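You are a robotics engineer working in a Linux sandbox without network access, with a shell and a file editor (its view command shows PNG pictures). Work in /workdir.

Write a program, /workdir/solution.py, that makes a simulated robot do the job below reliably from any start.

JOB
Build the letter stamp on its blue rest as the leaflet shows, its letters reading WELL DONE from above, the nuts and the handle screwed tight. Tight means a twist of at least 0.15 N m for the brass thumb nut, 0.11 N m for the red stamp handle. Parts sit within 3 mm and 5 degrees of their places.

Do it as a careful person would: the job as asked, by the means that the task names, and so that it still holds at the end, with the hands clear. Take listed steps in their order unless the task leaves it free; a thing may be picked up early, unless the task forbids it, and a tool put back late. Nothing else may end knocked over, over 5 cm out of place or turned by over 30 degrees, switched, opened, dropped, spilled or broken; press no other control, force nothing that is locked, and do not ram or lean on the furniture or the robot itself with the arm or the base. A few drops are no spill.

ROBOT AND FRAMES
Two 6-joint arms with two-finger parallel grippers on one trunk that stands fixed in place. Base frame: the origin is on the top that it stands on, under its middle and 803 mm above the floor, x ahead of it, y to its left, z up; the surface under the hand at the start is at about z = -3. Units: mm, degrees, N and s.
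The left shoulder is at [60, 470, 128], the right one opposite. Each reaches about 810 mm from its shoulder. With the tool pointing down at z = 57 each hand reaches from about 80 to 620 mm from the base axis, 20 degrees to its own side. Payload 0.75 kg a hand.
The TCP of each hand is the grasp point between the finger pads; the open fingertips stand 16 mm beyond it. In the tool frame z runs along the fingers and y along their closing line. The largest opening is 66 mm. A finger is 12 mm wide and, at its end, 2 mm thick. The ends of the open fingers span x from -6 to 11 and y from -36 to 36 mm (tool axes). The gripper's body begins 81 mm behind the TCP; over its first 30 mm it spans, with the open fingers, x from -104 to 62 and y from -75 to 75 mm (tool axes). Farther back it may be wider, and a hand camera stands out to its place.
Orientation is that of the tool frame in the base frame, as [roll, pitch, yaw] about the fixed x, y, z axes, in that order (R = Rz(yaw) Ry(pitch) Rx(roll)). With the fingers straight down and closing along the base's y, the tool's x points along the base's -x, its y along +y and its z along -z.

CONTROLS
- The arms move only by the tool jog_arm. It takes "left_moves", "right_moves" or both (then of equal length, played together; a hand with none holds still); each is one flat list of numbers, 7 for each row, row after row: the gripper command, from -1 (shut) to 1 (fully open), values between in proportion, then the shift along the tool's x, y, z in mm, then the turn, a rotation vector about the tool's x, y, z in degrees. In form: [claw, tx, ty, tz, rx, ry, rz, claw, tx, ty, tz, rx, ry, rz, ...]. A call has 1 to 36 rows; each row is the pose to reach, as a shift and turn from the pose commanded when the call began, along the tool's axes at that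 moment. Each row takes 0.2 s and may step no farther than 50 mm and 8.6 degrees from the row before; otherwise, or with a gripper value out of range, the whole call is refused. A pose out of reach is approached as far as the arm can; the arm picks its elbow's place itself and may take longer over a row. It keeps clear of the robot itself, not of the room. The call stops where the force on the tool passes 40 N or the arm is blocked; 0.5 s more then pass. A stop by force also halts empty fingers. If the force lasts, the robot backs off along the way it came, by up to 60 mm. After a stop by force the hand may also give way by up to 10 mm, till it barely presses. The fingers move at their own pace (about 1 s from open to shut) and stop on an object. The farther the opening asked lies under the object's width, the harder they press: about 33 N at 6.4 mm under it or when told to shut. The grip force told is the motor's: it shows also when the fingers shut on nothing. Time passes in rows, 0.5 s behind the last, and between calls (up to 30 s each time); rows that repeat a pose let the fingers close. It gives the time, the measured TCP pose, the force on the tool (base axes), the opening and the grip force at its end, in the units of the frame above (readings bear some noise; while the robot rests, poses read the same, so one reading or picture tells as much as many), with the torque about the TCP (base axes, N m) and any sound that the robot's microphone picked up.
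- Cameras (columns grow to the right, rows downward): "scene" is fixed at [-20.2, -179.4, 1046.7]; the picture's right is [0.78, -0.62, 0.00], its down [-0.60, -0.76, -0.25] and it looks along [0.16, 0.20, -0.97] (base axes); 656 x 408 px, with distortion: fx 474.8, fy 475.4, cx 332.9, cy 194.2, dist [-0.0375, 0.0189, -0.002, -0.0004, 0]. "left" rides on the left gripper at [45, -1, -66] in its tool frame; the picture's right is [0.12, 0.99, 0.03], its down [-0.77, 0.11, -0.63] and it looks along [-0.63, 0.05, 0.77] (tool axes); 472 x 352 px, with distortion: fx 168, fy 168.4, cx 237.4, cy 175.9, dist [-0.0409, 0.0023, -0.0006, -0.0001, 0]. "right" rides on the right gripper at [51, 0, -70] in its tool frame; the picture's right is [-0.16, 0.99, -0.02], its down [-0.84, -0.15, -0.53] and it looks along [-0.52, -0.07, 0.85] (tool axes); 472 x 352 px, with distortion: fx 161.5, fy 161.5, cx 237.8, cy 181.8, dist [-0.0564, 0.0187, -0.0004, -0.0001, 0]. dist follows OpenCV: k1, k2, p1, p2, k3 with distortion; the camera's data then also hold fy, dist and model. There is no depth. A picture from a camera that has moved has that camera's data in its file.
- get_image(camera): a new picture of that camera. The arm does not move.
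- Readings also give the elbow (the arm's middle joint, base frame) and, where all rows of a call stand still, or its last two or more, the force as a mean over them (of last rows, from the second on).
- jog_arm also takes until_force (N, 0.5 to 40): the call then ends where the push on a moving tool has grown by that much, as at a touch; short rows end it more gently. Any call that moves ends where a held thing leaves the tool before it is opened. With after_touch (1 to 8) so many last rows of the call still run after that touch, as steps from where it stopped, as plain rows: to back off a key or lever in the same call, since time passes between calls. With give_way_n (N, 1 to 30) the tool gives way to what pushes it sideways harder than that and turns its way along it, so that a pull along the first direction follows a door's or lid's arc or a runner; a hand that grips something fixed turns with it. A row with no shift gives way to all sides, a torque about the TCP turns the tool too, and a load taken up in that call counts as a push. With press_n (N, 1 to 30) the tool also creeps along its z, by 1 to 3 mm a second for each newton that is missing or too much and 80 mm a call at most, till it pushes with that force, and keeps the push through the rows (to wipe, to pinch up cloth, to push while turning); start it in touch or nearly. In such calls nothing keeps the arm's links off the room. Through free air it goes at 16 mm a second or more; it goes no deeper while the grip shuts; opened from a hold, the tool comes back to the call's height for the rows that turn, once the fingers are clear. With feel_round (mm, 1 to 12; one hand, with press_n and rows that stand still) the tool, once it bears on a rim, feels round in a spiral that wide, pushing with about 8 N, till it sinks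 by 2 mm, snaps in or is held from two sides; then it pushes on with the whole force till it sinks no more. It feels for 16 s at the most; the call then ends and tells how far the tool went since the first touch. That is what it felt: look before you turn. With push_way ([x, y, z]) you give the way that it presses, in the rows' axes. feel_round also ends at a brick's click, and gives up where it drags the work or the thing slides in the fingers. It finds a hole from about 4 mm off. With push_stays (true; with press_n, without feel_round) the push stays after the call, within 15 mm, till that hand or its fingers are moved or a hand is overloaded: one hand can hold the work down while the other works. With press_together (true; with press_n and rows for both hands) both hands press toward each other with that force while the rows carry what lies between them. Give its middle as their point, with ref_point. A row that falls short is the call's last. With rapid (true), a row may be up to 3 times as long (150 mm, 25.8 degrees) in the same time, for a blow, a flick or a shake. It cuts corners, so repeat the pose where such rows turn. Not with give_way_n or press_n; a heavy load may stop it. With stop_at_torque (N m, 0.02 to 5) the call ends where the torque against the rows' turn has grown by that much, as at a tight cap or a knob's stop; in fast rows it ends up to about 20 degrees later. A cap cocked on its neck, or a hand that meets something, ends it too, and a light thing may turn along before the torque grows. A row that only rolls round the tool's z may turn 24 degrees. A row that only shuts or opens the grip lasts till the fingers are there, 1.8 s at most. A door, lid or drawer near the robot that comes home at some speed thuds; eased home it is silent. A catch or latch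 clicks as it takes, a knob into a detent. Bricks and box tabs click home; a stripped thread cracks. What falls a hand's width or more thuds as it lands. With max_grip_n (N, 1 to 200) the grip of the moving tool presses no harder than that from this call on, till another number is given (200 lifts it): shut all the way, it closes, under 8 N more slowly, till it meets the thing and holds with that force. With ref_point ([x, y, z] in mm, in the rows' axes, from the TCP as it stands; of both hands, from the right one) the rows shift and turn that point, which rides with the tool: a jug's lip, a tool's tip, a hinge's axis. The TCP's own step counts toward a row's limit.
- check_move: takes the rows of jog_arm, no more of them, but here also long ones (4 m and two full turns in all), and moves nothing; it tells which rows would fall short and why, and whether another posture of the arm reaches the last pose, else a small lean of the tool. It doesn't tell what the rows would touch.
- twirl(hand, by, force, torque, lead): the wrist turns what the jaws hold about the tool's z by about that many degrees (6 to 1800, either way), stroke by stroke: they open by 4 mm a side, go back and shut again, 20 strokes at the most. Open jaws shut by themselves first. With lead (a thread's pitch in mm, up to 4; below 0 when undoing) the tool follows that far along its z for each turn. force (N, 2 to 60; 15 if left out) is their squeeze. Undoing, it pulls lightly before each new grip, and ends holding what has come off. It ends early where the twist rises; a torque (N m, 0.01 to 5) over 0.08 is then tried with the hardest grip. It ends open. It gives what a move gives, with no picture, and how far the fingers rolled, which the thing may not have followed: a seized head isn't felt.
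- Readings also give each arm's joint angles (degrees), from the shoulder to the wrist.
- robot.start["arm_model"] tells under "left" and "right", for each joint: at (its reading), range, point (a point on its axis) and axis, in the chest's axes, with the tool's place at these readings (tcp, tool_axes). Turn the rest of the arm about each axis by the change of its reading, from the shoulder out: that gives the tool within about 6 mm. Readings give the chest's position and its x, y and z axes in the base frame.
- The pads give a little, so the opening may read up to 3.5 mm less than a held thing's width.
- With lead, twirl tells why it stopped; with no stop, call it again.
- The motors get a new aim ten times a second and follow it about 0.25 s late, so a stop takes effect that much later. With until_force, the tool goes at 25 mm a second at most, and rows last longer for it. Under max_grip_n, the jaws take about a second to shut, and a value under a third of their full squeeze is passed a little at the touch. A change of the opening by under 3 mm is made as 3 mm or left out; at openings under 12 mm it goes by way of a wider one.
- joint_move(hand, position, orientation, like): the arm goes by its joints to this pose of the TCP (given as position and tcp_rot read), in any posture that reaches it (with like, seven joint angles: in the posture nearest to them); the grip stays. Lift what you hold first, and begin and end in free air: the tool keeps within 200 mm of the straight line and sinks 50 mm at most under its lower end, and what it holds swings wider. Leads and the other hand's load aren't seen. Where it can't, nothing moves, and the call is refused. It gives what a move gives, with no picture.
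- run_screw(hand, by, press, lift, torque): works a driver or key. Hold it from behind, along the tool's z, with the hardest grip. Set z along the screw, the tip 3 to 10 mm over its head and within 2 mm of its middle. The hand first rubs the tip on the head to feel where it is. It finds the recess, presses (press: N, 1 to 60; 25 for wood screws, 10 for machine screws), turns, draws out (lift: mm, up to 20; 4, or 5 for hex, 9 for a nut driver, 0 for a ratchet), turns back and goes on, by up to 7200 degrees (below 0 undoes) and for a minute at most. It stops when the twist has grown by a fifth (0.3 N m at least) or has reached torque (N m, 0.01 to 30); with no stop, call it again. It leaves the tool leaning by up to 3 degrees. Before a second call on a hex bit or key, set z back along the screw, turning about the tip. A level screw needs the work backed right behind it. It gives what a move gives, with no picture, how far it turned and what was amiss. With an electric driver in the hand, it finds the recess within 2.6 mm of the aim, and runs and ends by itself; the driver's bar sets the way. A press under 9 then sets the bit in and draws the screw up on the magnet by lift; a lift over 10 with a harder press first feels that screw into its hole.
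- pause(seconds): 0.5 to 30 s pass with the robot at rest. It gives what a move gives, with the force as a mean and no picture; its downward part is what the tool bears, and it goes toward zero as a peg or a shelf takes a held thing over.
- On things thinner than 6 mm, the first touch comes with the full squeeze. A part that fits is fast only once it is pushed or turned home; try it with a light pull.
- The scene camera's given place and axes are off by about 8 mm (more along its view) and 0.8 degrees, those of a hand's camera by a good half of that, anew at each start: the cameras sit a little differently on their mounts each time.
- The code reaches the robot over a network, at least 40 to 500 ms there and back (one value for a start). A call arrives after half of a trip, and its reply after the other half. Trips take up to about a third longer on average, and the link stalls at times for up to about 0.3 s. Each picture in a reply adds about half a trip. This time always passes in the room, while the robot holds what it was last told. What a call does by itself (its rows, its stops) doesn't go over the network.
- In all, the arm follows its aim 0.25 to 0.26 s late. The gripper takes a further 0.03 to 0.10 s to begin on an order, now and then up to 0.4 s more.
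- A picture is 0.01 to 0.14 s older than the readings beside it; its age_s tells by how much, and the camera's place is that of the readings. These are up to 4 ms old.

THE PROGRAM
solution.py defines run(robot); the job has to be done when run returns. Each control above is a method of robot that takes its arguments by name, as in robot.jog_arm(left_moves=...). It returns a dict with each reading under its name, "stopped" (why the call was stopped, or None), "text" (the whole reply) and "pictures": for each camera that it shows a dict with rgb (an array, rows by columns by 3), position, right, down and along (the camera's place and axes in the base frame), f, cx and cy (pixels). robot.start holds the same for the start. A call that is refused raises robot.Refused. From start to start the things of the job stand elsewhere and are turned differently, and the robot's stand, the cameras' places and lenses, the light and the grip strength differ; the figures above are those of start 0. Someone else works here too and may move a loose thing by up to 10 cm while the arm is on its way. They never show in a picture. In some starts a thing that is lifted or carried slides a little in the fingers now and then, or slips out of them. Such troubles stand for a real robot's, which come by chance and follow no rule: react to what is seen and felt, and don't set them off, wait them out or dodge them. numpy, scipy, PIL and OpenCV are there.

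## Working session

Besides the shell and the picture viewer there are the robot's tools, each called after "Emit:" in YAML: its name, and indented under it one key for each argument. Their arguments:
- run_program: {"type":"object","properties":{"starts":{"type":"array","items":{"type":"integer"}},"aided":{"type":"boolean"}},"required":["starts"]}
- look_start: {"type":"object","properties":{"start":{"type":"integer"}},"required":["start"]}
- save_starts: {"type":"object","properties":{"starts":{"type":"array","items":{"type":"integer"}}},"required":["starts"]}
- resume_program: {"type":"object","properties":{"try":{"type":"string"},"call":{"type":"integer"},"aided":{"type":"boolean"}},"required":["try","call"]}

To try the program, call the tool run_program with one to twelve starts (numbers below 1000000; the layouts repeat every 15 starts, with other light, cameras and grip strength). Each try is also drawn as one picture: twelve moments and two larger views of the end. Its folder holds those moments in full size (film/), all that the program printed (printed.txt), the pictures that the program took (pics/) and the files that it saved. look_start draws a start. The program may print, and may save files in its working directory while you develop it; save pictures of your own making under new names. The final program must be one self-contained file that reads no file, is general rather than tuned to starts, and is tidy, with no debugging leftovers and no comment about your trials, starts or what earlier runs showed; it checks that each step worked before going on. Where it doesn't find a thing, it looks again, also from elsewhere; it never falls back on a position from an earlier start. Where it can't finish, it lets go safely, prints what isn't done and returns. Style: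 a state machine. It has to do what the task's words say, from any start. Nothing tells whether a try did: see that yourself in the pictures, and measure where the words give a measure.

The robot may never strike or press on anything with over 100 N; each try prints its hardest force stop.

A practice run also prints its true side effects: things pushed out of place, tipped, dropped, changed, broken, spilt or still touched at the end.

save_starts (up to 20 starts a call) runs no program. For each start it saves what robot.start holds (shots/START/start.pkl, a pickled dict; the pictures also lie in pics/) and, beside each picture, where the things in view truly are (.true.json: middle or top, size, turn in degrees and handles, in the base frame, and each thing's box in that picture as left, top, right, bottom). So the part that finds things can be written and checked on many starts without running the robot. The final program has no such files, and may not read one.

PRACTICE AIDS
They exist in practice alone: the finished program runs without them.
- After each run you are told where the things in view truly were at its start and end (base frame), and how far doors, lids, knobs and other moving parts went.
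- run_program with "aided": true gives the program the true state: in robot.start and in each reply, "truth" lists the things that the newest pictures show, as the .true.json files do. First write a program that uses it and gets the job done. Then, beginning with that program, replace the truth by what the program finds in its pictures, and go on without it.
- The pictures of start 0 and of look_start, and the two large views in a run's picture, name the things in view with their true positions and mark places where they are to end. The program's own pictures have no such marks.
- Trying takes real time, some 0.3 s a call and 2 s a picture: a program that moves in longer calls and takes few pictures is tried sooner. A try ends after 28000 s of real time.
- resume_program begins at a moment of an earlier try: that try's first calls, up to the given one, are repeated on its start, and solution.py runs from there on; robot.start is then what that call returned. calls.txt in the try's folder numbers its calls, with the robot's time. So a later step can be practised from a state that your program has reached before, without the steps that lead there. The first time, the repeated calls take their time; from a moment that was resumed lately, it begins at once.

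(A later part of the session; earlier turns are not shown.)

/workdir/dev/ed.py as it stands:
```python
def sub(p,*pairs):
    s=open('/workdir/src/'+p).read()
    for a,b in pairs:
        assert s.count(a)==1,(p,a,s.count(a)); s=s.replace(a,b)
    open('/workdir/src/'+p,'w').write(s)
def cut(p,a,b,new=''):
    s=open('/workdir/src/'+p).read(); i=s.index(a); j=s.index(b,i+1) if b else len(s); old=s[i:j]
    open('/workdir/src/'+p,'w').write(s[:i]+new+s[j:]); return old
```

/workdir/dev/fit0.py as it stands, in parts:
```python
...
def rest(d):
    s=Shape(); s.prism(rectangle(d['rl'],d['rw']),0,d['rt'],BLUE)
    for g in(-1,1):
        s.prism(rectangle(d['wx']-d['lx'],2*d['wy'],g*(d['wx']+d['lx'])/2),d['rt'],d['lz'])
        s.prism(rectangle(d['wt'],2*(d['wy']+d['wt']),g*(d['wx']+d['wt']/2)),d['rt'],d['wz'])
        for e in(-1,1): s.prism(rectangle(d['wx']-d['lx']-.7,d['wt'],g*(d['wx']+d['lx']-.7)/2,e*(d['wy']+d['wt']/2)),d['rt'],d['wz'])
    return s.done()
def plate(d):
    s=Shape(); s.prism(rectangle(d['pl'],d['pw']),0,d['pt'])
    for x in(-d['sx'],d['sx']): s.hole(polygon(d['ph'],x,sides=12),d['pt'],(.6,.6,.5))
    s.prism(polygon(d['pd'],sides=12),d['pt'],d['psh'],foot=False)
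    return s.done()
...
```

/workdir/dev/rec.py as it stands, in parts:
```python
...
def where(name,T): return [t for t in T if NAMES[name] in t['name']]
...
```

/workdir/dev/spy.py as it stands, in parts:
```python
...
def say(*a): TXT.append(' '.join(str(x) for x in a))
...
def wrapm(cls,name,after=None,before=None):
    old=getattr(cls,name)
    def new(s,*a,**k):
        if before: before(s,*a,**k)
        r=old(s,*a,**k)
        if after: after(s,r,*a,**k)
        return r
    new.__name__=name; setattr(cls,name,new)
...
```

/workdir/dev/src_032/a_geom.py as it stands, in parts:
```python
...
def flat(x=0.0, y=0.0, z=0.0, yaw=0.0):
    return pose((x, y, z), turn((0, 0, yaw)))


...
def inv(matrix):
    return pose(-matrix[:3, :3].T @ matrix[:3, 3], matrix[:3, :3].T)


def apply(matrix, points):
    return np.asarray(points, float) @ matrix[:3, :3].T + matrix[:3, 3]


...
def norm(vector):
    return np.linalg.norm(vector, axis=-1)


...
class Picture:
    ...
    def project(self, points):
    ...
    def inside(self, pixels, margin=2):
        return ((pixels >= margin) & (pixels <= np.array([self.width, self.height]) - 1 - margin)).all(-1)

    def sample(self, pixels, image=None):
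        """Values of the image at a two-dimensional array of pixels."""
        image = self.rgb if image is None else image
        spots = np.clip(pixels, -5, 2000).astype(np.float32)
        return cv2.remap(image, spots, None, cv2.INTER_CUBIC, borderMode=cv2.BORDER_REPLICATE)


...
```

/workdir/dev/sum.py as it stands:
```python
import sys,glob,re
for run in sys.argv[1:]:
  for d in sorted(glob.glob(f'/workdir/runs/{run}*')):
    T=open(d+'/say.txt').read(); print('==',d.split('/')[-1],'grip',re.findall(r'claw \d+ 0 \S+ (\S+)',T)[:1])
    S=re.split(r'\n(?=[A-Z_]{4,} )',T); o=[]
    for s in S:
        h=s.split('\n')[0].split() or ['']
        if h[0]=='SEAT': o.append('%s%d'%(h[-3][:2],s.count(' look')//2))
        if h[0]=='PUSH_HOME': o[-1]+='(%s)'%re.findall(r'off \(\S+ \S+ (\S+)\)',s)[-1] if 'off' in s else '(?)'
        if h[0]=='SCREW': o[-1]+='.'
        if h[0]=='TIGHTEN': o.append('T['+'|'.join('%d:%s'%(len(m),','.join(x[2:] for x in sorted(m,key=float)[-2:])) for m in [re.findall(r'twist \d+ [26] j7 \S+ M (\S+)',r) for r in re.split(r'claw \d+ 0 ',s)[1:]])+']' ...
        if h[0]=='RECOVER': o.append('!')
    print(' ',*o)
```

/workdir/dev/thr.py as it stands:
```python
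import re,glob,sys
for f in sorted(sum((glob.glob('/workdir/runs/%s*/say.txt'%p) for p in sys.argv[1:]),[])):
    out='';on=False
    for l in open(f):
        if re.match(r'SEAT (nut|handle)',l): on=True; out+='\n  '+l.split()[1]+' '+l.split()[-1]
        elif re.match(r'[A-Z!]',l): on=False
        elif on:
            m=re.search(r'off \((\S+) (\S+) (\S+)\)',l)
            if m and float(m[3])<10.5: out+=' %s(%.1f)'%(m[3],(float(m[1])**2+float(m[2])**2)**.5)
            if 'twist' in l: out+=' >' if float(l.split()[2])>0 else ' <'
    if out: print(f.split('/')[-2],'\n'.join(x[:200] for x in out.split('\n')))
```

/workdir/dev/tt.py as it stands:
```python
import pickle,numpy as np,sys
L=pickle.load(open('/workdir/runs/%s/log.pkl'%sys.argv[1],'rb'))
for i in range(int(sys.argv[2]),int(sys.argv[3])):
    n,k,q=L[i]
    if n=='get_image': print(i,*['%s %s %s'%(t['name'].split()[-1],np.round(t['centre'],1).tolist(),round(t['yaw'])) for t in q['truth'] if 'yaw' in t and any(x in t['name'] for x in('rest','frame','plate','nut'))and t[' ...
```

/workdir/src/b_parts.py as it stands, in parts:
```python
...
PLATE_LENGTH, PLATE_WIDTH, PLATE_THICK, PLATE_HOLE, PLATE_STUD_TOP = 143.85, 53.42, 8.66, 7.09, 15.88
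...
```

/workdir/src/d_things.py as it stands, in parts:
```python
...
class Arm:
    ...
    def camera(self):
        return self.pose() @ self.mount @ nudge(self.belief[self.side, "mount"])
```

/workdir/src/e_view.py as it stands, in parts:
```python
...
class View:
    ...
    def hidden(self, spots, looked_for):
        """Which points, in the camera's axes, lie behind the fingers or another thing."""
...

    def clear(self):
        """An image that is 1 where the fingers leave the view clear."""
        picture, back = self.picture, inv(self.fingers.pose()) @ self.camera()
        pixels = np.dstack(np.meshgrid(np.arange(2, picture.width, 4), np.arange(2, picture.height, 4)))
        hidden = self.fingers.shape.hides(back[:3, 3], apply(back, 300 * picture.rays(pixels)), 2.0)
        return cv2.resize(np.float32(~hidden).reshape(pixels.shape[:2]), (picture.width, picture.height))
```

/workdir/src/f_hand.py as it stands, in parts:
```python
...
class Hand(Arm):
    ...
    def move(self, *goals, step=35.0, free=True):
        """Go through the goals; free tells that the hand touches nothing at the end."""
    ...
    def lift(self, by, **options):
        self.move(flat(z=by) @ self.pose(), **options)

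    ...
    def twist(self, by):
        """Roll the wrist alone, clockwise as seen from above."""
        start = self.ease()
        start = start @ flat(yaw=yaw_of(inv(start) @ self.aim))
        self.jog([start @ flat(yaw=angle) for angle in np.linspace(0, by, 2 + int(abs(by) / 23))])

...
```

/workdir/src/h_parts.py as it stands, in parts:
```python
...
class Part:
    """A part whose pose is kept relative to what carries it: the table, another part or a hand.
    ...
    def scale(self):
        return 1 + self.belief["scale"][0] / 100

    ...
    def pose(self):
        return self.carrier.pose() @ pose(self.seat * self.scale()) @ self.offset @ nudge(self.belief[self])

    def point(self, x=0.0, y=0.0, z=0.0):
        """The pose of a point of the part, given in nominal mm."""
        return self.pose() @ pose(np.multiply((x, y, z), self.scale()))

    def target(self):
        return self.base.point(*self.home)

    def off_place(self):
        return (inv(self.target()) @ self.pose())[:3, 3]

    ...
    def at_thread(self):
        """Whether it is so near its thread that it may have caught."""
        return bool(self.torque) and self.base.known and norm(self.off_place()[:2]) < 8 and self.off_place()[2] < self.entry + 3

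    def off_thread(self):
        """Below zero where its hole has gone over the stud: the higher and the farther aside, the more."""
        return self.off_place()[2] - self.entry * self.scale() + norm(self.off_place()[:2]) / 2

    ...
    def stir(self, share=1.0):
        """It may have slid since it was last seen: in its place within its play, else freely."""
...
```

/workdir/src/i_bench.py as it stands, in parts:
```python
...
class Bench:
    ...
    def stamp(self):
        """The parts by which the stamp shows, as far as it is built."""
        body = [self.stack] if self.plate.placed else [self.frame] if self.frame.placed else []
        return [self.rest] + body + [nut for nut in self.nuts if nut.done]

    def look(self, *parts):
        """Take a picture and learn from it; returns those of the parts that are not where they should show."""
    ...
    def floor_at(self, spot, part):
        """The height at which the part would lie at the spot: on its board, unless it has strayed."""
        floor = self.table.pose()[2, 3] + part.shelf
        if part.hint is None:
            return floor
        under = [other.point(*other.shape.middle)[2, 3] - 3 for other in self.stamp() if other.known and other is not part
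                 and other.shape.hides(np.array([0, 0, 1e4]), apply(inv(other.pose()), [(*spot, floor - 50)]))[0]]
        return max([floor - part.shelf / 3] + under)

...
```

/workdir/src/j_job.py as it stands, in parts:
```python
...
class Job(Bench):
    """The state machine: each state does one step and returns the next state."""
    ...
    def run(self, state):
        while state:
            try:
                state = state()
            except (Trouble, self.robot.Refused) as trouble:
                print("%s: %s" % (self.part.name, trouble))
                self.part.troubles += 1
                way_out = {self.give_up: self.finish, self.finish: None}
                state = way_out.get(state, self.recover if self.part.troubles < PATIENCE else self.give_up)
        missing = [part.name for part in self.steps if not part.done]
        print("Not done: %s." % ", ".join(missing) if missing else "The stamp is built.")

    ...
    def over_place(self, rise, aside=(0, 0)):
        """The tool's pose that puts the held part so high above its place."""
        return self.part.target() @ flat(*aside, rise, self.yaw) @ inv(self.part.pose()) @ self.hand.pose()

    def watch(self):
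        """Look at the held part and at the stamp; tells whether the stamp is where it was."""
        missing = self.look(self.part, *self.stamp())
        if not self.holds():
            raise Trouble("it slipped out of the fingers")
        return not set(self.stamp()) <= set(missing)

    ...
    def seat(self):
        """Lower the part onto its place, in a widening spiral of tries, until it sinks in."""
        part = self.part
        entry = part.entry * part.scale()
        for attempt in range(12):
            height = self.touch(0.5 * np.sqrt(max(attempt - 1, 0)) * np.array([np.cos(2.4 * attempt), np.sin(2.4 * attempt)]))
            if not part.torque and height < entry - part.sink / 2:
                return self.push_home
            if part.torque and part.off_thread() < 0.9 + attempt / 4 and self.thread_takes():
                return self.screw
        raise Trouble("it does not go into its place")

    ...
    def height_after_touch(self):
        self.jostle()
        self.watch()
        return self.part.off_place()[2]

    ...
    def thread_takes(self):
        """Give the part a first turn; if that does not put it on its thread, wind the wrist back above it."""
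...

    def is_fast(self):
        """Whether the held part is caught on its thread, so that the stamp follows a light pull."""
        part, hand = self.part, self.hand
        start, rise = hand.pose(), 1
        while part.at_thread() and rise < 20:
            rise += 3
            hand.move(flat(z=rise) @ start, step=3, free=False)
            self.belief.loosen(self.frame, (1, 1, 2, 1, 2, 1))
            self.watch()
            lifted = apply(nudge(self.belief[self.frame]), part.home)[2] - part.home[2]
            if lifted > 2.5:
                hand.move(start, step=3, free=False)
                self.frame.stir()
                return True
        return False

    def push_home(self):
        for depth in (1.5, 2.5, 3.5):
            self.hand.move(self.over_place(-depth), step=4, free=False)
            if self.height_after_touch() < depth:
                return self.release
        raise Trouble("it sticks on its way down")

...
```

```bash
cd /workdir; cat > /tmp/e.py <<'E'
exec(open('/workdir/dev/ed.py').read())
cut('j_job.py','    def is_fast(self):','    def push_home(self):','''    def is_fast(self):
        """Whether the held part is caught on its thread, so that the plate follows a light tug."""
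        part, hand = self.part, self.hand
        if not part.at_thread():
            return False
        self.look()
        start, held, top = hand.pose(), part.pose(), self.plate.point(z=PLATE_THICK)
        spots = apply(top, np.mgrid[-74:75:2, -28:29:2, :1].reshape(3, -1).T * part.scale())
        before = self.view.colours(spots, self.stack)
        hand.move(pose(top[:3, :3] @ np.r_[np.copysign(4, part.off_place()[:2]), 1.5]) @ start, step=3, free=False)
        self.look()
        if_free, if_fast = (norm(self.view.colours(spots + way, self.stack) - before) for way in (0, (part.pose() - held)[:3, 3]))
        if np.nansum(if_fast - 1.1 * if_free) > 0:
            return False
        hand.move(start, step=3, free=False)
        self.rest.stir(0.3)
        self.height_after_touch()
        return True

''')
sub('e_view.py',('''    def clear(self):''','''    def colours(self, points, thing):
        """The picture at these points of a thing; NaN where they do not show."""
        spots = apply(inv(self.camera()), points)
        pixels = self.picture.project(spots)
        shown = self.picture.inside(pixels) & ~self.hidden(spots, thing)
        return np.where(shown[:, None], self.picture.sample(pixels[None])[0], np.nan)

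    def clear(self):'''))
sub('i_bench.py',('for other in self.stamp() if other.known and other is not part\n                 and ','for other in self.parts if other.large and other.known and other is not part\n                 and '))
sub('j_job.py',('except (Trouble, self.robot.Refused) as trouble','except (Trouble, self.robot.Refused, ValueError, cv2.error) as trouble'))
E
cat dev/ed.py; python /tmp/e.py; cat >> dev/spy.py <<'E'
_COL=[]
def _col(v,r,*a):
    _COL.append(r)
    if len(_COL)==3:
        a,b=norm(_COL[1]-_COL[0]),norm(_COL[2]-_COL[0]); ok=np.isfinite(a+b); say('  tug n',ok.sum(),'free %.1f fast %.1f'%(a[ok].mean(),b[ok].mean())); _COL.clear()
wrapm(View,'colours',_col)
E
cat > dev/xf.py <<'E'
# tug tests: once free above the stud, then after the first turn
_ot=Part.off_thread; _seat=Job.seat
Part.off_thread=lambda p: 9 if sys._getframe(1).f_code.co_name=='thread_takes' else _ot(p)
def seat(j):
    p=j.part
    if p.torque:
        j.hand.move(j.over_place(p.entry+7),step=15); j.watch()
        for by in (0,160,160):
            if by: j.hand.twist(by)
            j.hand.move(flat(*(p.target()@flat(z=p.entry+1.5)-p.pose())[:3,3])@j.hand.pose(),step=15); j.watch(); say('FREE TEST'); j.is_fast(); j.hand.lift(5)
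        j.hand.twist(-320)
    return _seat(j)
Job.seat=seat
E
python dev/build.py spy xf 035_start49:313
```

```text
def sub(p,*pairs):
    s=open('/workdir/src/'+p).read()
    for a,b in pairs:
        assert s.count(a)==1,(p,a,s.count(a)); s=s.replace(a,b)
    open('/workdir/src/'+p,'w').write(s)
def cut(p,a,b,new=''):
    s=open('/workdir/src/'+p).read(); i=s.index(a); j=s.index(b,i+1) if b else len(s); old=s[i:j]
    open('/workdir/src/'+p,'w').write(s[:i]+new+s[j:]); return old
1933 lines
```

Emit:
resume_program:
  try: "035_start49"
  call: 313
  aided: true

```text
start 49: the program ran to its end; ended at 2136 s after 685 calls; force stops 1, the hardest at 40 N; side effects: none; picture: runs/036_start49/film.png
truly, at the start (base frame, mm): blue stamp rest middle [143.0, 28.0, 1.0], turned -103.0 degrees; white letter frame middle [89.0, -247.0, 26.0], turned 100.0 degrees; red letter block middle [84.0, 323.0, 11.0], turned -93.0 degrees; yellow letter block middle [40.0, 245.0, 11.0], turned 0.0 degrees; green letter block middle [92.0, 171.0, 11.0], turned -179.0 degrees; green letter block middle [86.0, 285.0, 11.0], turned 93.0 degrees; blue letter block middle [88.0, 247.0, 11.0], turned -3.0 degrees; orange letter block middle [37.0, 321.0, 11.0], turned -173.0 degrees; purple letter block middle [90.0, 209.0, 11.0], turned 96.0 degrees; yellow letter block middle [44.0, 169.0, 11.0], turned -85.0 degrees; brown back plate middle [183.0, -229.0, 16.0], turned -88.0 degrees; brass thumb nut middle [12.0, -223.0, 4.0], turned 142.0 degrees; brass thumb nut middle [32.0, -316.0, 4.0], turned -5.0 degrees; red stamp handle middle [34.0, -265.0, 19.0], turned -174.0 degrees; cream stamp middle [389.0, -520.0, 10.0], turned 104.0 degrees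; cream stamp cap middle [389.0, -520.0, -4.0], turned 104.0 degrees
truly, at the end (base frame, mm): blue stamp rest middle [143.0, 27.0, 1.0], turned -103.0 degrees; white letter frame middle [146.0, 8.0, 28.0], turned 124.0 degrees; brown back plate middle [144.0, 7.0, 38.0], turned -56.0 degrees; brass thumb nut middle [12.0, -223.0, 4.0], turned 142.0 degrees; brass thumb nut middle [157.0, 85.0, 12.0], turned 153.0 degrees; red stamp handle middle [34.0, -265.0, 19.0], turned -174.0 degrees; blank white sheet middle [289.0, 328.0, -9.0], its own corners [[205.0, 426.0, -7.0], [225.0, 217.0, -6.0], [372.0, 231.0, -9.0], [352.0, 440.0, -9.0]], 100% lying open; stamped sheet middle [335.0, -344.0, -9.0], its own corners [[234.0, -240.0, -7.0], [235.0, -453.0, -9.0], [439.0, -450.0, -6.0], [434.0, -235.0, -9.0]], 100% lying open; red ink pad lid middle [453.0, 311.0, 2.0], turned to -0.0 degrees (shut 0.0, open 178.0); red ink pad middle [453.0, 310.0, -4.0], turned -78.0 degrees; stamp parts board middle [108.0, -248.0, -1.0], turned -77.0 degrees; cream stamp middle [389.0, -520.0, 10.0], turned 104.0 degrees; letter board middle [64.0, 245.0, -1.0], turned -87.0 degrees; cream stamp cap middle [389.0, -520.0, -4.0], turned 104.0 degrees; violet ink pad lid middle [237.0, -548.0, 2.0], turned to -0.0 degrees (shut 0.0, open 178.0); violet ink pad middle [237.0, -549.0, -4.0], turned -84.0 degrees
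truly, parts that move: red ink pad lid turns from 0 (shut) to 178 (open) degrees: -0 at the start, -0 to -0 on the way, -0 at the end; violet ink pad lid turns from 0 (shut) to 178 (open) degrees: -0 at the start, -0 to -0 on the way, -0 at the end
431 nut: it does not go into its place
531 nut: it does not go into its place
534 nut: stopped in row 13 (right hand): the force on the tool passed its limit at 40 N (the readings are from after the stop); the commanded pose is now the measured one
729 nut: it is not on its thread
796 nut: the nut is nowhere to be seen
866 nut: the nut is nowhere to be seen
930 nut: the nut is nowhere to be seen
996 nut: the nut is nowhere to be seen
998 Not done: nut, nut, handle.
calls 999 pics 241 (2073 320) real 2434 cpu 45
```

```bash
cd /workdir; sed -n '1,135p' runs/036_start49/say.txt | cut -c1-190 | grep -v "^ look [0-9]*$" | sed -n '10,125p'
```

```text
CARRY nut t=732 s=0.982
  is_fast False
  go 319 r (26 -314 45) err (-0.7 -0.7 0.6) 0.3 F (-0 0 -3) j7 -10
  go 321 r (149 83 107) err (-0.5 1.4 7.9) 0.8 F (1 6 0) j7 -159
 look 322 nu:48/0.86/1.3 re:182/0.80/3.7 re:183/0.79/1.4 st:75/0.77/1.7 pl:74/0.81/2.6 hand (-3.2 0.0 -20.2) 0.0 off (0.1 -0.7 50.9) fz (-0.2 -0.0 -0.1)
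  go 323 r (149 82 69) err (-0.9 -0.3 -1.8) 0.2 F (1 1 2) j7 -159
 look 324 nu:48/0.86/1.1 re:113/0.77/1.8 st:71/0.84/1.6 pl:70/0.87/2.1 hand (-3.2 0.0 -20.3) 0.1 off (0.8 -0.9 13.0) fz (-0.1 -0.0 -0.1)
  go 325 r (149 82 64) err (-1.2 -1.0 -1.2) 0.4 F (-1 -3 1) j7 -159
 look 326 nu:46/0.54/6.6 nu:44/0.87/2.5 re:114/0.81/1.7 st:84/0.72/3.3 pl:68/0.87/6.4 hand (-3.6 -0.1 -21.7) 0.4 off (0.8 -1.0 6.5) fz (-0.1 -0.1 -0.1)
FREE TEST
 look 327 hand (-3.6 -0.1 -21.7) 0.4 off (0.8 -1.0 6.5)
  go 328 r (148 80 66) err (4.4 1.8 0.0) 0.6 F (3 14 0) j7 -159
 look 329 hand (-3.6 -0.1 -21.7) 0.4 off (1.9 -1.3 8.0)
  tug n 856 free 12.1 fast 8.2
  go 330 r (148 82 64) err (-0.5 -0.2 -0.1) 0.2 F (-1 -8 -1) j7 -159
 look 331 nu:44/0.86/1.6 re:117/0.78/1.4 st:89/0.71/2.0 pl:73/0.87/1.9 hand (-3.7 -0.1 -21.5) 0.3 off (0.0 -0.6 6.8) fz (-0.0 -0.1 -0.1)
  is_fast True
  go 332 r (148 82 69) err (-0.3 -0.1 -0.4) 0.2 F (0 0 -3) j7 -159
  twist 333 160 j7 0.3 M 0.03 lag 0.8 w 20.8 F (1 -1 -2) (-1.4 -2.5 32.1)
  go 334 r (151 88 66) err (0.3 -0.5 -0.3) 0.2 F (0 -8 -1) j7 0
 look 335 nu:51/0.81/2.0 re:66/0.76/2.7 st:42/0.67/7.7 st:40/0.93/6.3 MISSING ['stack'] hand (-3.7 0.1 -21.4) 0.7 off (1.2 -0.4 8.3) fz (0.0 0.0 0.0)
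FREE TEST
 look 336 hand (-3.7 0.1 -21.4) 0.7 off (1.2 -0.4 8.3)
  go 337 r (150 85 64) err (4.4 0.4 -3.4) 0.3 F (2 11 0) j7 0
 look 338 hand (-3.7 0.1 -21.4) 0.7 off (4.2 -0.6 6.5)
  tug n 778 free 11.3 fast 12.3
  go 339 r (151 88 64) err (0.1 0.3 -2.0) 0.2 F (-1 -9 -2) j7 0
 look 340 nu:52/0.76/1.9 re:66/0.82/1.1 st:43/0.83/5.1 st:43/0.83/5.1 pl:43/0.85/4.3 hand (-3.7 0.2 -21.3) 0.9 off (-1.1 -0.0 5.4) fz (0.6 0.1 -0.0)
  is_fast True
  go 341 r (151 90 73) err (-0.0 2.2 4.2) 0.4 F (-0 -1 -4) j7 0
  twist 342 160 j7 159.7 M 0.01 lag 0.6 w 20.8 F (1 6 -1) (1.7 6.8 34.4)
  go 343 r (156 80 69) err (4.9 -0.2 1.7) 1.0 F (3 11 2) j7 160
 look 344 nu:52/0.73/1.3 re:194/0.68/2.3 st:119/0.26/1.5 st:97/0.43/4.2 MISSING ['stack'] hand (-3.7 0.2 -21.3) 0.9 off (-1.7 5.0 11.1) fz (0.6 0.1 -0.0)
FREE TEST
  is_fast False
  go 345 r (157 78 71) err (1.1 -1.8 -3.6) 0.2 F (0 2 -3) j7 160
  twist 347 -320 j7 -159.7 M -0.03 lag -0.5 w 20.8 F (1 4 2) (7.3 -6.4 33.4)
SEAT nut t=785 s=0.984
  go 348 r (154 77 71) err (6.6 -3.4 -1.6) 0.5 F (1 -0 -2) j7 -153
 look 349 nu:51/0.83/2.4 re:180/0.61/1.9 re:178/0.62/1.2 st:66/0.27/3.6 st:78/0.32/3.3 MISSING ['stack'] hand (-3.8 0.1 -21.3) 0.7 off (1.4 7.1 13.2) fz (0.6 0.1 -0.0)
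  go 350 r (154 78 70) err (6.4 -2.4 1.5) 1.0 F (2 -1 5) j7 -152
  go 351 r (154 80 71) err (6.1 -0.3 2.5) 0.6 F (1 -7 -0) j7 -153
  go 352 r (154 79 71) err (6.0 -0.5 3.1) 0.6 F (-0 -4 1) j7 -153
  go 353 r (154 81 69) err (6.1 1.0 7.9) 1.4 F (1 4 14) j7 -152
 look 354 nu:51/0.87/0.9 re:128/0.67/1.4 st:66/0.23/1.8 st:80/0.40/6.3 MISSING ['stack'] hand (-3.8 0.1 -21.2) 0.7 off (-2.7 5.6 11.9) fz (0.5 0.0 -0.0)
  go 355 r (151 80 71) err (3.4 -0.4 -1.4) 0.5 F (-1 -8 -4) j7 -153
 look 356 nu:50/0.88/1.2 re:126/0.70/1.2 st:73/0.23/3.8 st:83/0.40/5.9 MISSING ['stack'] hand (-3.8 0.0 -21.1) 0.7 off (-0.8 3.4 13.1) fz (0.5 0.0 -0.0)
  go 357 r (151 79 70) err (3.2 -0.8 1.0) 0.4 F (3 10 0) j7 -153
  go 358 r (151 79 70) err (3.3 -1.0 1.5) 0.4 F (1 -2 4) j7 -153
  go 359 r (151 80 70) err (3.6 -0.0 2.0) 0.2 F (-0 -10 1) j7 -153
  go 360 r (152 82 69) err (3.9 1.2 7.7) 0.9 F (1 2 14) j7 -153
 look 361 nu:51/0.79/0.8 re:125/0.67/1.2 st:74/0.19/2.3 st:80/0.34/5.0 MISSING ['stack'] hand (-3.8 0.1 -21.0) 0.8 off (-2.5 3.3 11.9) fz (0.4 0.0 -0.0)
  go 362 r (151 80 72) err (3.3 -0.2 -0.3) 0.6 F (1 2 -4) j7 -153
 look 363 nu:50/0.89/0.8 re:125/0.70/0.8 st:66/0.19/2.5 st:71/0.38/5.5 MISSING ['stack'] hand (-3.8 0.1 -21.0) 0.8 off (-1.0 2.6 14.5) fz (0.4 0.0 -0.0)
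  go 364 r (151 80 70) err (3.5 -0.1 1.3) 0.4 F (1 6 0) j7 -153
  go 365 r (151 81 69) err (3.9 0.2 1.1) 0.6 F (2 1 1) j7 -153
  go 366 r (151 81 69) err (3.9 0.2 1.7) 0.6 F (2 -4 3) j7 -153
  go 367 r (151 81 69) err (3.8 0.2 8.0) 0.9 F (1 -0 12) j7 -153
 look 368 nu:50/0.83/0.8 re:125/0.71/1.1 st:64/0.19/2.2 st:69/0.36/5.8 MISSING ['stack'] hand (-3.9 0.0 -21.0) 0.8 off (-1.1 2.7 11.9) fz (0.3 0.0 -0.0)
  go 369 r (152 80 70) err (2.9 0.6 -2.2) 0.4 F (1 -2 -1) j7 -154
 look 370 nu:50/0.86/0.7 re:126/0.72/0.9 st:68/0.21/2.6 st:84/0.34/5.8 MISSING ['stack'] hand (-3.9 0.1 -20.9) 0.9 off (-0.7 3.1 12.5) fz (0.3 0.0 -0.0)
  go 371 r (152 80 69) err (3.0 -0.1 0.7) 0.4 F (3 9 1) j7 -154
  go 372 r (152 80 69) err (2.9 -0.2 1.2) 0.6 F (1 7 10) j7 -154
  go 373 r (152 80 69) err (3.0 -0.1 1.7) 0.4 F (-0 -6 0) j7 -154
  go 374 r (152 80 69) err (2.9 -0.0 8.2) 0.6 F (0 -9 10) j7 -154
 look 375 nu:49/0.86/0.7 re:125/0.70/0.7 st:61/0.32/5.2 st:73/0.36/4.8 MISSING ['stack'] hand (-3.9 0.1 -20.9) 0.9 off (-0.5 3.3 12.1) fz (0.2 0.0 -0.0)
  go 376 r (152 80 69) err (3.2 -1.1 -2.4) 0.5 F (-0 -2 -2) j7 -154
 look 377 nu:49/0.86/0.5 re:125/0.73/1.3 st:72/0.34/5.9 st:72/0.34/4.9 MISSING ['stack'] hand (-3.9 0.1 -20.9) 0.9 off (-0.5 3.2 12.6) fz (0.2 0.0 -0.0)
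  go 378 r (152 80 69) err (3.4 -1.5 0.9) 0.4 F (2 8 2) j7 -154
  go 379 r (151 80 69) err (2.8 -0.9 1.6) 0.3 F (-0 -8 -1) j7 -154
  go 380 r (151 80 69) err (2.7 -0.8 2.1) 0.3 F (-0 -6 -2) j7 -154
  go 381 r (151 81 69) err (2.6 -0.4 8.5) 0.5 F (0 -9 9) j7 -154
 look 382 nu:49/0.86/0.5 re:125/0.70/0.6 st:60/0.26/5.6 st:66/0.36/5.7 MISSING ['stack'] hand (-3.9 0.1 -20.8) 1.0 off (-1.3 2.7 12.2) fz (0.2 0.0 -0.0)
  go 383 r (153 78 69) err (4.9 -1.8 -2.5) 0.8 F (4 10 -1) j7 -154
 look 384 nu:50/0.87/0.9 re:128/0.72/1.1 st:77/0.27/4.3 st:89/0.42/5.9 MISSING ['stack'] hand (-3.9 0.1 -20.7) 1.0 off (1.2 4.5 12.6) fz (0.2 0.0 -0.0)
  go 385 r (152 78 69) err (4.8 -1.4 1.0) 0.3 F (3 8 2) j7 -154
  go 386 r (152 79 69) err (4.6 -0.7 1.7) 0.4 F (0 -6 2) j7 -154
  go 387 r (152 79 69) err (4.2 -0.2 2.2) 0.4 F (2 -2 1) j7 -154
  go 388 r (152 80 69) err (4.1 0.3 8.3) 0.9 F (2 2 14) j7 -154
 look 389 nu:49/0.83/0.7 re:125/0.70/0.9 st:81/0.37/6.6 st:86/0.38/5.9 MISSING ['stack'] hand (-3.9 0.1 -20.6) 1.0 off (-0.7 3.4 12.3) fz (0.2 0.0 -0.0)
  go 390 r (151 80 70) err (1.5 -0.6 -1.2) 0.3 F (-0 -5 -2) j7 -154
 look 391 nu:51/0.83/0.8 re:126/0.70/1.3 st:63/0.27/4.3 st:73/0.33/5.7 MISSING ['stack'] hand (-3.9 0.1 -20.6) 1.0 off (-0.5 2.9 13.6) fz (0.2 0.0 -0.0)
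  go 392 r (151 80 69) err (1.7 -0.6 1.4) 0.2 F (4 8 3) j7 -154
  go 393 r (151 80 69) err (1.7 -0.7 1.9) 0.4 F (3 2 3) j7 -155
  go 394 r (151 80 69) err (1.5 -0.2 2.4) 0.2 F (-0 -9 -0) j7 -155
  go 395 r (151 81 69) err (1.9 0.6 8.5) 0.5 F (1 1 14) j7 -154
 look 396 nu:49/0.84/0.7 re:124/0.70/0.9 st:72/0.29/5.4 st:82/0.36/5.7 MISSING ['stack'] hand (-3.9 0.1 -20.5) 1.1 off (-1.5 2.7 12.4) fz (0.1 0.0 -0.0)
  go 397 r (150 82 71) err (2.9 0.3 -0.2) 0.3 F (0 -7 -2) j7 -154
 look 398 nu:50/0.79/0.7 re:129/0.68/0.4 st:70/0.34/6.2 st:70/0.34/5.5 MISSING ['stack'] hand (-3.9 0.1 -20.5) 1.2 off (-1.4 1.6 14.5) fz (0.1 0.0 -0.0)
  go 399 r (151 81 69) err (3.1 -0.4 1.3) 0.5 F (2 9 2) j7 -154
  go 400 r (151 81 69) err (3.0 -0.3 1.9) 0.5 F (1 -3 4) j7 -154
  go 401 r (151 81 69) err (3.0 -0.4 2.3) 0.4 F (2 2 9) j7 -154
  go 402 r (150 81 69) err (2.9 -0.3 8.8) 0.5 F (0 -2 12) j7 -155
 look 403 nu:49/0.83/0.4 re:124/0.69/0.9 st:65/0.38/6.2 st:68/0.34/5.6 MISSING ['stack'] hand (-3.9 0.1 -20.4) 1.2 off (-1.1 2.0 12.1) fz (0.1 0.0 -0.0)
  go 404 r (152 78 69) err (3.4 -0.9 -2.3) 0.6 F (4 7 -1) j7 -155
 look 405 nu:49/0.85/0.7 re:126/0.72/1.7 st:87/0.39/5.2 st:87/0.40/4.8 MISSING ['stack'] hand (-3.9 0.1 -20.4) 1.2 off (1.4 4.0 12.6) fz (0.1 0.0 -0.0)
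  go 406 r (152 79 69) err (3.4 -0.6 1.4) 0.5 F (3 7 -0) j7 -155
  go 407 r (152 79 69) err (3.5 -0.5 1.9) 0.4 F (2 4 2) j7 -155
  go 408 r (152 79 69) err (3.4 -0.5 2.3) 0.5 F (2 8 5) j7 -155
  go 409 r (152 79 69) err (3.4 -0.4 8.8) 0.8 F (2 -1 12) j7 -155
 look 410 nu:49/0.88/0.6 re:129/0.70/1.3 st:77/0.33/4.0 st:73/0.35/4.6 MISSING ['stack'] hand (-3.9 0.1 -20.3) 1.2 off (0.6 3.9 12.6) fz (0.1 0.0 -0.0)
  go 411 r (151 81 70) err (1.6 -0.9 -1.2) 0.2 F (1 -7 -2) j7 -155
 look 412 nu:52/0.86/0.5 re:125/0.73/0.8 st:72/0.39/5.9 st:72/0.38/5.6 MISSING ['stack'] hand (-3.9 0.1 -20.3) 1.2 off (-0.8 2.2 13.5) fz (0.1 0.0 -0.0)
  go 413 r (151 81 69) err (1.9 -0.9 1.6) 0.2 F (2 8 2) j7 -155
  go 414 r (151 81 69) err (1.9 -0.6 2.2) 0.3 F (-0 -9 1) j7 -155
  go 415 r (151 81 69) err (1.9 -0.6 2.7) 0.3 F (1 -5 1) j7 -155
  go 416 r (151 82 69) err (1.6 -0.1 9.0) 0.5 F (1 -4 13) j7 -155
 look 417 nu:49/0.85/0.4 re:124/0.68/1.4 st:67/0.36/5.9 st:67/0.36/5.6 MISSING ['stack'] hand (-3.9 0.1 -20.3) 1.3 off (-1.9 2.1 12.8) fz (0.1 0.0 -0.0)
  go 418 r (151 80 69) err (3.7 -0.4 -2.1) 0.5 F (2 8 -1) j7 -155
 look 419 nu:50/0.87/0.7 re:125/0.70/0.9 st:70/0.34/5.9 st:73/0.37/5.7 MISSING ['stack'] hand (-3.9 0.1 -20.2) 1.2 off (-0.2 2.2 12.7) fz (0.1 0.0 -0.0)
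  go 420 r (151 80 69) err (3.6 -0.4 1.6) 0.4 F (4 7 0) j7 -155
  go 421 r (151 80 69) err (3.7 -0.5 2.1) 0.6 F (3 -2 -1) j7 -155
  go 422 r (151 80 69) err (3.7 -0.4 2.7) 0.6 F (2 -3 1) j7 -155
  go 423 r (151 81 69) err (3.9 0.5 8.8) 1.0 F (1 -4 12) j7 -155
 look 424 nu:49/0.85/0.6 re:122/0.70/0.8 st:69/0.42/5.7 st:69/0.42/5.5 MISSING ['stack'] hand (-3.9 0.1 -20.2) 1.3 off (-1.3 2.3 12.9) fz (0.1 0.0 -0.0)
  go 425 r (151 80 70) err (1.2 -0.3 -0.7) 0.3 F (1 -7 -3) j7 -155
```

```bash
cd /workdir; python dev/tt.py 036_start49 322 545 | sed 's/\.0//g' | cut -c1-200 | awk 'NR<26 || NR%4==0' | head -50
```

```text
322 rest [143, 28, 1] -103 frame [143, 28, 24] 77 plate [144, 28, 35] -103 nut [156, 83, 91] 124
324 rest [143, 28, 1] -103 frame [143, 28, 24] 77 plate [144, 28, 35] -103 nut [156, 83, 53] 123
326 rest [143, 28, 1] -103 frame [143, 27, 25] 77 plate [143, 28, 35] -104 nut [156, 83, 48] 133
327 rest [143, 28, 1] -103 frame [143, 27, 25] 77 plate [143, 28, 35] -104 nut [156, 83, 48] 133
329 rest [143, 28, 1] -103 frame [143, 27, 25] 77 plate [143, 27, 36] -103 nut [155, 82, 50] 133
331 rest [143, 28, 1] -103 frame [143, 27, 24] 77 plate [143, 27, 35] -103 nut [155, 83, 48] 133
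335 rest [143, 27, 1] -103 frame [139, 26, 29] 74 plate [139, 27, 39] -107 nut [156, 82, 50] -26
336 rest [143, 27, 1] -103 frame [139, 26, 29] 74 plate [139, 27, 39] -107 nut [156, 82, 50] -26
338 rest [143, 27, 1] -103 frame [138, 23, 28] 73 plate [138, 24, 38] -107 nut [155, 79, 48] -26
340 rest [143, 27, 1] -103 frame [139, 26, 28] 74 plate [139, 27, 38] -107 nut [156, 82, 48] -26
344 rest [143, 27, 1] -103 frame [114, 48, 30] 36 plate [115, 48, 42] -144 nut [160, 82, 53] 174
349 rest [143, 27, 1] -103 frame [116, 46, 27] 37 plate [117, 45, 37] -144 nut [162, 78, 55] 127
354 rest [143, 27, 1] -103 frame [120, 44, 29] 43 plate [120, 44, 39] -137 nut [161, 82, 54] 126
356 rest [143, 27, 1] -103 frame [118, 42, 30] 44 plate [118, 42, 41] -137 nut [159, 81, 55] 127
361 rest [143, 27, 1] -103 frame [118, 43, 30] 45 plate [119, 43, 41] -136 nut [159, 83, 54] 127
363 rest [143, 27, 1] -103 frame [118, 42, 32] 45 plate [118, 42, 42] -136 nut [158, 82, 56] 127
368 rest [143, 27, 1] -103 frame [118, 42, 30] 45 plate [118, 42, 41] -136 nut [158, 82, 54] 128
370 rest [143, 27, 1] -103 frame [118, 41, 31] 44 plate [118, 42, 41] -136 nut [158, 81, 54] 128
375 rest [143, 27, 1] -103 frame [118, 41, 30] 44 plate [118, 42, 41] -137 nut [159, 81, 54] 128
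377 rest [143, 27, 1] -103 frame [118, 41, 30] 44 plate [118, 42, 41] -136 nut [159, 82, 54] 128
382 rest [143, 27, 1] -103 frame [117, 42, 30] 44 plate [118, 43, 41] -136 nut [158, 82, 54] 128
384 rest [143, 27, 1] -103 frame [118, 41, 30] 43 plate [119, 41, 41] -137 nut [160, 80, 54] 128
389 rest [143, 27, 1] -103 frame [118, 42, 30] 44 plate [119, 42, 40] -137 nut [159, 82, 54] 128
391 rest [143, 27, 1] -103 frame [117, 42, 31] 44 plate [118, 42, 41] -136 nut [159, 82, 55] 128
396 rest [143, 27, 1] -103 frame [118, 43, 30] 45 plate [119, 43, 41] -136 nut [159, 83, 54] 128
405 rest [143, 27, 1] -103 frame [118, 40, 30] 44 plate [119, 41, 41] -137 nut [159, 80, 54] 129
419 rest [143, 27, 1] -103 frame [117, 42, 30] 44 plate [118, 42, 41] -136 nut [158, 82, 54] 129
434 rest [143, 27, 1] -103 frame [116, 45, 49] 48 plate [116, 43, 60] -132 nut [151, 82, 83] 130
446 rest [143, 27, 1] -103 frame [114, 41, 30] 52 plate [115, 41, 41] -128 nut [150, 85, 53] 170
463 rest [143, 27, 1] -103 frame [121, 37, 30] 58 plate [122, 37, 41] -122 nut [152, 85, 53] 129
477 rest [143, 27, 1] -103 frame [123, 36, 30] 57 plate [125, 37, 41] -123 nut [155, 84, 53] 129
491 rest [143, 27, 1] -103 frame [122, 36, 30] 57 plate [123, 36, 41] -123 nut [153, 84, 53] 129
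505 rest [143, 27, 1] -103 frame [122, 36, 30] 57 plate [124, 37, 41] -123 nut [154, 84, 53] 129
519 rest [143, 27, 1] -103 frame [124, 37, 30] 57 plate [125, 38, 41] -123 nut [155, 85, 53] 129
531 rest [143, 27, 1] -103 frame [123, 34, 30] 57 plate [125, 34, 41] -123 nut [155, 82, 53] 130
```

```bash
cd /workdir; cat > /tmp/e.py <<'E'
exec(open('/workdir/dev/ed.py').read())
sub('j_job.py',('if part.torque and part.off_thread() < 0.9 + attempt / 4 and self.thread_takes():','if part.torque and self.thread_takes():'),
 ('if_fast - 1.1 * if_free','if_fast - 1.3 * if_free'))
sub('h_parts.py',('self.off_place()[2] < self.entry + 3','self.off_place()[2] < self.entry + 9'))
E
python /tmp/e.py; cat > dev/xf.py <<'E'
# tug tests: free above the stud, then after the first turn
_ot=Part.off_thread; _seat=Job.seat
Part.off_thread=lambda p: 9 if sys._getframe(1).f_code.co_name=='thread_takes' else _ot(p)
def seat(j):
    p=j.part
    if p.torque:
        j.hand.move(j.over_place(p.entry+10),step=15); j.watch()
        for by in (0,160,160):
            if by: j.hand.twist(by)
            j.hand.move(flat(*(p.target()@flat(3,3,z=p.entry+6)-p.pose())[:3,3])@j.hand.pose(),step=15); j.watch(); say('FREE TEST'); j.is_fast(); j.hand.lift(5)
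        j.hand.twist(-320)
    return _seat(j)
Job.seat=seat
E
cat > dev/stop2.py <<'E'
_rec=Job.recover
def recover(j):
    if sum(p.troubles for p in j.parts)>=3: raise KeyboardInterrupt('too many troubles')
    return _rec(j)
Job.recover=recover
E
python dev/build.py spy xf stop2 035_start49:313
```

```text
1940 lines
```

Emit:
resume_program:
  try: "035_start49"
  call: 313
  aided: true

```text
start 49: the program ran to its end; ended at 1518 s after 394 calls; force stops 0; side effects: none; picture: runs/037_start49/film.png
truly, at the start (base frame, mm): blue stamp rest middle [143.0, 28.0, 1.0], turned -103.0 degrees; white letter frame middle [89.0, -247.0, 26.0], turned 100.0 degrees; red letter block middle [84.0, 323.0, 11.0], turned -93.0 degrees; yellow letter block middle [40.0, 245.0, 11.0], turned 0.0 degrees; green letter block middle [92.0, 171.0, 11.0], turned -179.0 degrees; green letter block middle [86.0, 285.0, 11.0], turned 93.0 degrees; blue letter block middle [88.0, 247.0, 11.0], turned -3.0 degrees; orange letter block middle [37.0, 321.0, 11.0], turned -173.0 degrees; purple letter block middle [90.0, 209.0, 11.0], turned 96.0 degrees; yellow letter block middle [44.0, 169.0, 11.0], turned -85.0 degrees; brown back plate middle [183.0, -229.0, 16.0], turned -88.0 degrees; brass thumb nut middle [12.0, -223.0, 4.0], turned 142.0 degrees; brass thumb nut middle [32.0, -316.0, 4.0], turned -5.0 degrees; red stamp handle middle [34.0, -265.0, 19.0], turned -174.0 degrees; cream stamp middle [389.0, -520.0, 10.0], turned 104.0 degrees; cream stamp cap middle [389.0, -520.0, -4.0], turned 104.0 degrees
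truly, at the end (base frame, mm): blue stamp rest middle [143.0, 26.0, 1.0], turned -103.0 degrees; white letter frame middle [143.0, 26.0, 24.0], turned 76.0 degrees; brown back plate middle [142.0, 27.0, 35.0], turned -104.0 degrees; brass thumb nut middle [129.0, -29.0, 42.0], turned 22.0 degrees; brass thumb nut middle [156.0, 82.0, 41.0], turned -53.0 degrees; red stamp handle middle [142.0, 27.0, 56.0], turned 75.0 degrees; blank white sheet middle [289.0, 328.0, -9.0], its own corners [[205.0, 426.0, -7.0], [225.0, 217.0, -6.0], [372.0, 231.0, -9.0], [352.0, 440.0, -9.0]], 100% lying open; stamped sheet middle [335.0, -344.0, -9.0], its own corners [[234.0, -240.0, -7.0], [235.0, -453.0, -9.0], [439.0, -450.0, -6.0], [434.0, -235.0, -9.0]], 100% lying open; red ink pad lid middle [453.0, 311.0, 2.0], turned to -0.0 degrees (shut 0.0, open 178.0); red ink pad middle [453.0, 310.0, -4.0], turned -78.0 degrees; stamp parts board middle [108.0, -248.0, -1.0], turned -77.0 degrees; cream stamp middle [389.0, -520.0, 10.0], turned 104.0 degrees; letter board middle [64.0, 245.0, -1.0], turned -87.0 degrees; cream stamp cap middle [389.0, -520.0, -4.0], turned 104.0 degrees; violet ink pad lid middle [237.0, -548.0, 2.0], turned to -0.0 degrees (shut 0.0, open 178.0); violet ink pad middle [237.0, -549.0, -4.0], turned -84.0 degrees
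truly, parts that move: red ink pad lid turns from 0 (shut) to 178 (open) degrees: -0 at the start, -0 to -0 on the way, -0 at the end; violet ink pad lid turns from 0 (shut) to 178 (open) degrees: -0 at the start, -0 to -0 on the way, -0 at the end
707 The stamp is built.
calls 708 pics 92 (1160 84) real 1261 cpu 19
```

```bash
cd /workdir; grep -A1 "tug n" runs/037_start49/say.txt | grep -v "^--" | cut -c1-60 | paste - - | cut -c1-110; python dev/thr.py 037; python dev/sum.py 037 | cut -c1-250; grep -B4 -A3 "tug n" runs/037_start49/say.txt | grep -B7 "is_fast True" | cut -c1-170
```

```text
  tug n 881 free 8.8 fast 18.4	  is_fast False
  tug n 815 free 13.8 fast 25.2	  is_fast False
  tug n 1069 free 25.0 fast 32.2	  go 344 r (153 79 70) err (-0.2 -0.5 -0.2) 0.2 F (-1 -7 -1)
  tug n 1341 free 14.2 fast 9.6	  go 360 r (150 82 66) err (-1.2 -1.2 0.2) 0.4 F (-2 -8 -0) 
  tug n 948 free 29.8 fast 30.2	  go 462 r (125 -33 69) err (-0.4 -0.7 -0.2) 0.2 F (-1 -3 0)
  tug n 960 free 10.5 fast 23.6	  is_fast False
  tug n 800 free 8.8 fast 12.7	  is_fast False
  tug n 791 free 9.8 fast 7.7	  go 494 r (125 -29 64) err (0.1 -0.5 0.0) 0.1 F (-1 -6 1) j
  tug n 945 free 13.6 fast 23.6	  is_fast False
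  tug n 949 free 7.7 fast 26.9	  is_fast False
  tug n 928 free 9.3 fast 20.0	  is_fast False
  tug n 1003 free 7.0 fast 5.0	  go 657 r (133 29 77) err (-0.6 -0.5 -0.2) 0.2 F (-1 -4 -0)
037_start49 
  nut s=0.984 7.6(1.0) > 6.7(1.4) 6.7(1.5) 8.3(3.5) 7.0(1.3)
  nut s=0.986 6.8(0.7) > 5.5(0.6) 5.5(0.6) 5.7(2.4) 5.8(0.6)
  handle s=0.986 3.8(0.8) > 1.2(3.4) 1.2(3.4) 1.7(3.8) 1.1(3.3)
== 037_start49 grip ['32.6']
  nu3........ T[7:27,31] nu3....... T[12:20,21|12:21,24|7:25,26] T[1:36] ha3... T[3:22,38]
FREE TEST
 look 341 hand (-2.9 0.1 -20.6) 0.2 off (3.3 2.0 13.3)
  go 342 r (156 75 71) err (-0.6 0.7 -0.8) 0.2 F (1 7 -0) j7 161
 look 343 hand (-2.9 0.1 -20.6) 0.2 off (6.6 5.1 13.9)
  tug n 1069 free 25.0 fast 32.2
  go 344 r (153 79 70) err (-0.2 -0.5 -0.2) 0.2 F (-1 -7 -1) j7 162
 look 345 nu:45/0.81/1.3 re:182/0.74/1.3 st:132/0.73/1.1 pl:118/0.79/1.2 hand (-2.9 0.1 -20.5) 0.2 off (4.1 1.9 13.3) fz (-0.2 -0.1 -0.1)
  is_fast True
--
 look 356 nu:41/0.82/1.2 re:208/0.74/1.1 st:143/0.67/1.0 pl:121/0.73/1.0m0.5 hand (-3.1 -0.4 -23.5) 2.1 off (0.6 -1.3 6.7) fz (-0.2 -0.1 -0.1)
 look 357 hand (-3.1 -0.4 -23.5) 2.1 off (0.7 -1.3 6.7)
  go 358 r (149 82 68) err (3.3 1.5 -0.2) 0.4 F (3 13 0) j7 168
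 look 359 hand (-3.1 -0.4 -23.5) 2.1 off (2.5 -2.4 8.3)
  tug n 1341 free 14.2 fast 9.6
  go 360 r (150 82 66) err (-1.2 -1.2 0.2) 0.4 F (-2 -8 -0) j7 168
 look 361 nu:41/0.86/0.9 re:205/0.77/1.1 st:138/0.63/1.6 pl:121/0.74/1.1m0.5 hand (-3.1 -0.4 -23.4) 2.0 off (0.6 -1.1 7.0) fz (-0.1 -0.1 -0.1)
  is_fast True
--
FREE TEST
 look 459 hand (-3.7 -0.0 -20.4) 0.1 off (4.0 3.2 12.4)
  go 460 r (127 -36 70) err (-1.3 0.8 -0.8) 0.1 F (2 5 -1) j7 -151
 look 461 hand (-3.7 -0.0 -20.4) 0.1 off (7.3 5.8 12.9)
  tug n 948 free 29.8 fast 30.2
  go 462 r (125 -33 69) err (-0.4 -0.7 -0.2) 0.2 F (-1 -3 0) j7 -151
 look 463 nu:49/0.85/1.1 re:74/0.82/0.9 st:45/0.76/1.7 pl:68/0.76/1.2m0.3 hand (-3.7 -0.0 -20.3) 0.1 off (4.8 2.9 12.2) fz (0.3 -0.4 -0.3)
  is_fast True
--
 look 490 nu:43/0.75/2.2 re:59/0.92/0.7 st:42/0.96/2.0 pl:48/0.92/2.9 hand (-3.6 -0.1 -21.6) 1.5 off (0.6 0.0 5.5) fz (0.4 -0.3 -0.3)
 look 491 hand (-3.6 -0.1 -21.6) 1.5 off (0.6 0.0 5.5)
  go 492 r (125 -30 64) err (-3.2 2.7 -1.2) 0.1 F (1 10 -4) j7 168
 look 493 hand (-3.6 -0.1 -21.6) 1.5 off (2.4 0.1 5.7)
  tug n 791 free 9.8 fast 7.7
  go 494 r (125 -29 64) err (0.1 -0.5 0.0) 0.1 F (-1 -6 1) j7 168
 look 495 nu:43/0.74/1.5 re:58/0.92/0.5 st:42/0.95/1.6 pl:48/0.92/1.9 hand (-3.7 -0.2 -21.4) 2.0 off (0.6 -0.0 5.8) fz (0.5 -0.3 -0.3)
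  is_fast True
--
 look 653 ha:49/0.62/2.9 re:90/0.86/2.2 st:66/0.76/3.0 nu:40/0.79/3.3 nu:53/0.79/2.3 pl:65/0.73/5.0 hand (-3.5 -3.6 -40.0) 7.0 off (1.5 -3.0 1.2) fz (0.2 0.1 -0.1)
 look 654 hand (-3.5 -3.6 -40.0) 7.0 off (1.5 -3.1 1.2)
  go 655 r (134 28 78) err (4.6 1.6 -1.1) 0.5 F (3 11 -2) j7 168
 look 656 hand (-3.5 -3.6 -40.0) 7.0 off (2.5 -2.9 1.7)
  tug n 1003 free 7.0 fast 5.0
  go 657 r (133 29 77) err (-0.6 -0.5 -0.2) 0.2 F (-1 -4 -0) j7 168
 look 658 ha:48/0.65/1.8 re:86/0.88/1.6 st:66/0.82/1.3 nu:28/0.77/2.0 nu:60/0.75/1.4 pl:66/0.80/1.7 hand (-3.4 -3.5 -39.8) 6.9 off (1.3 -3.0 1.1) fz (0.3 0.1 -0.0)
  is_fast True
```

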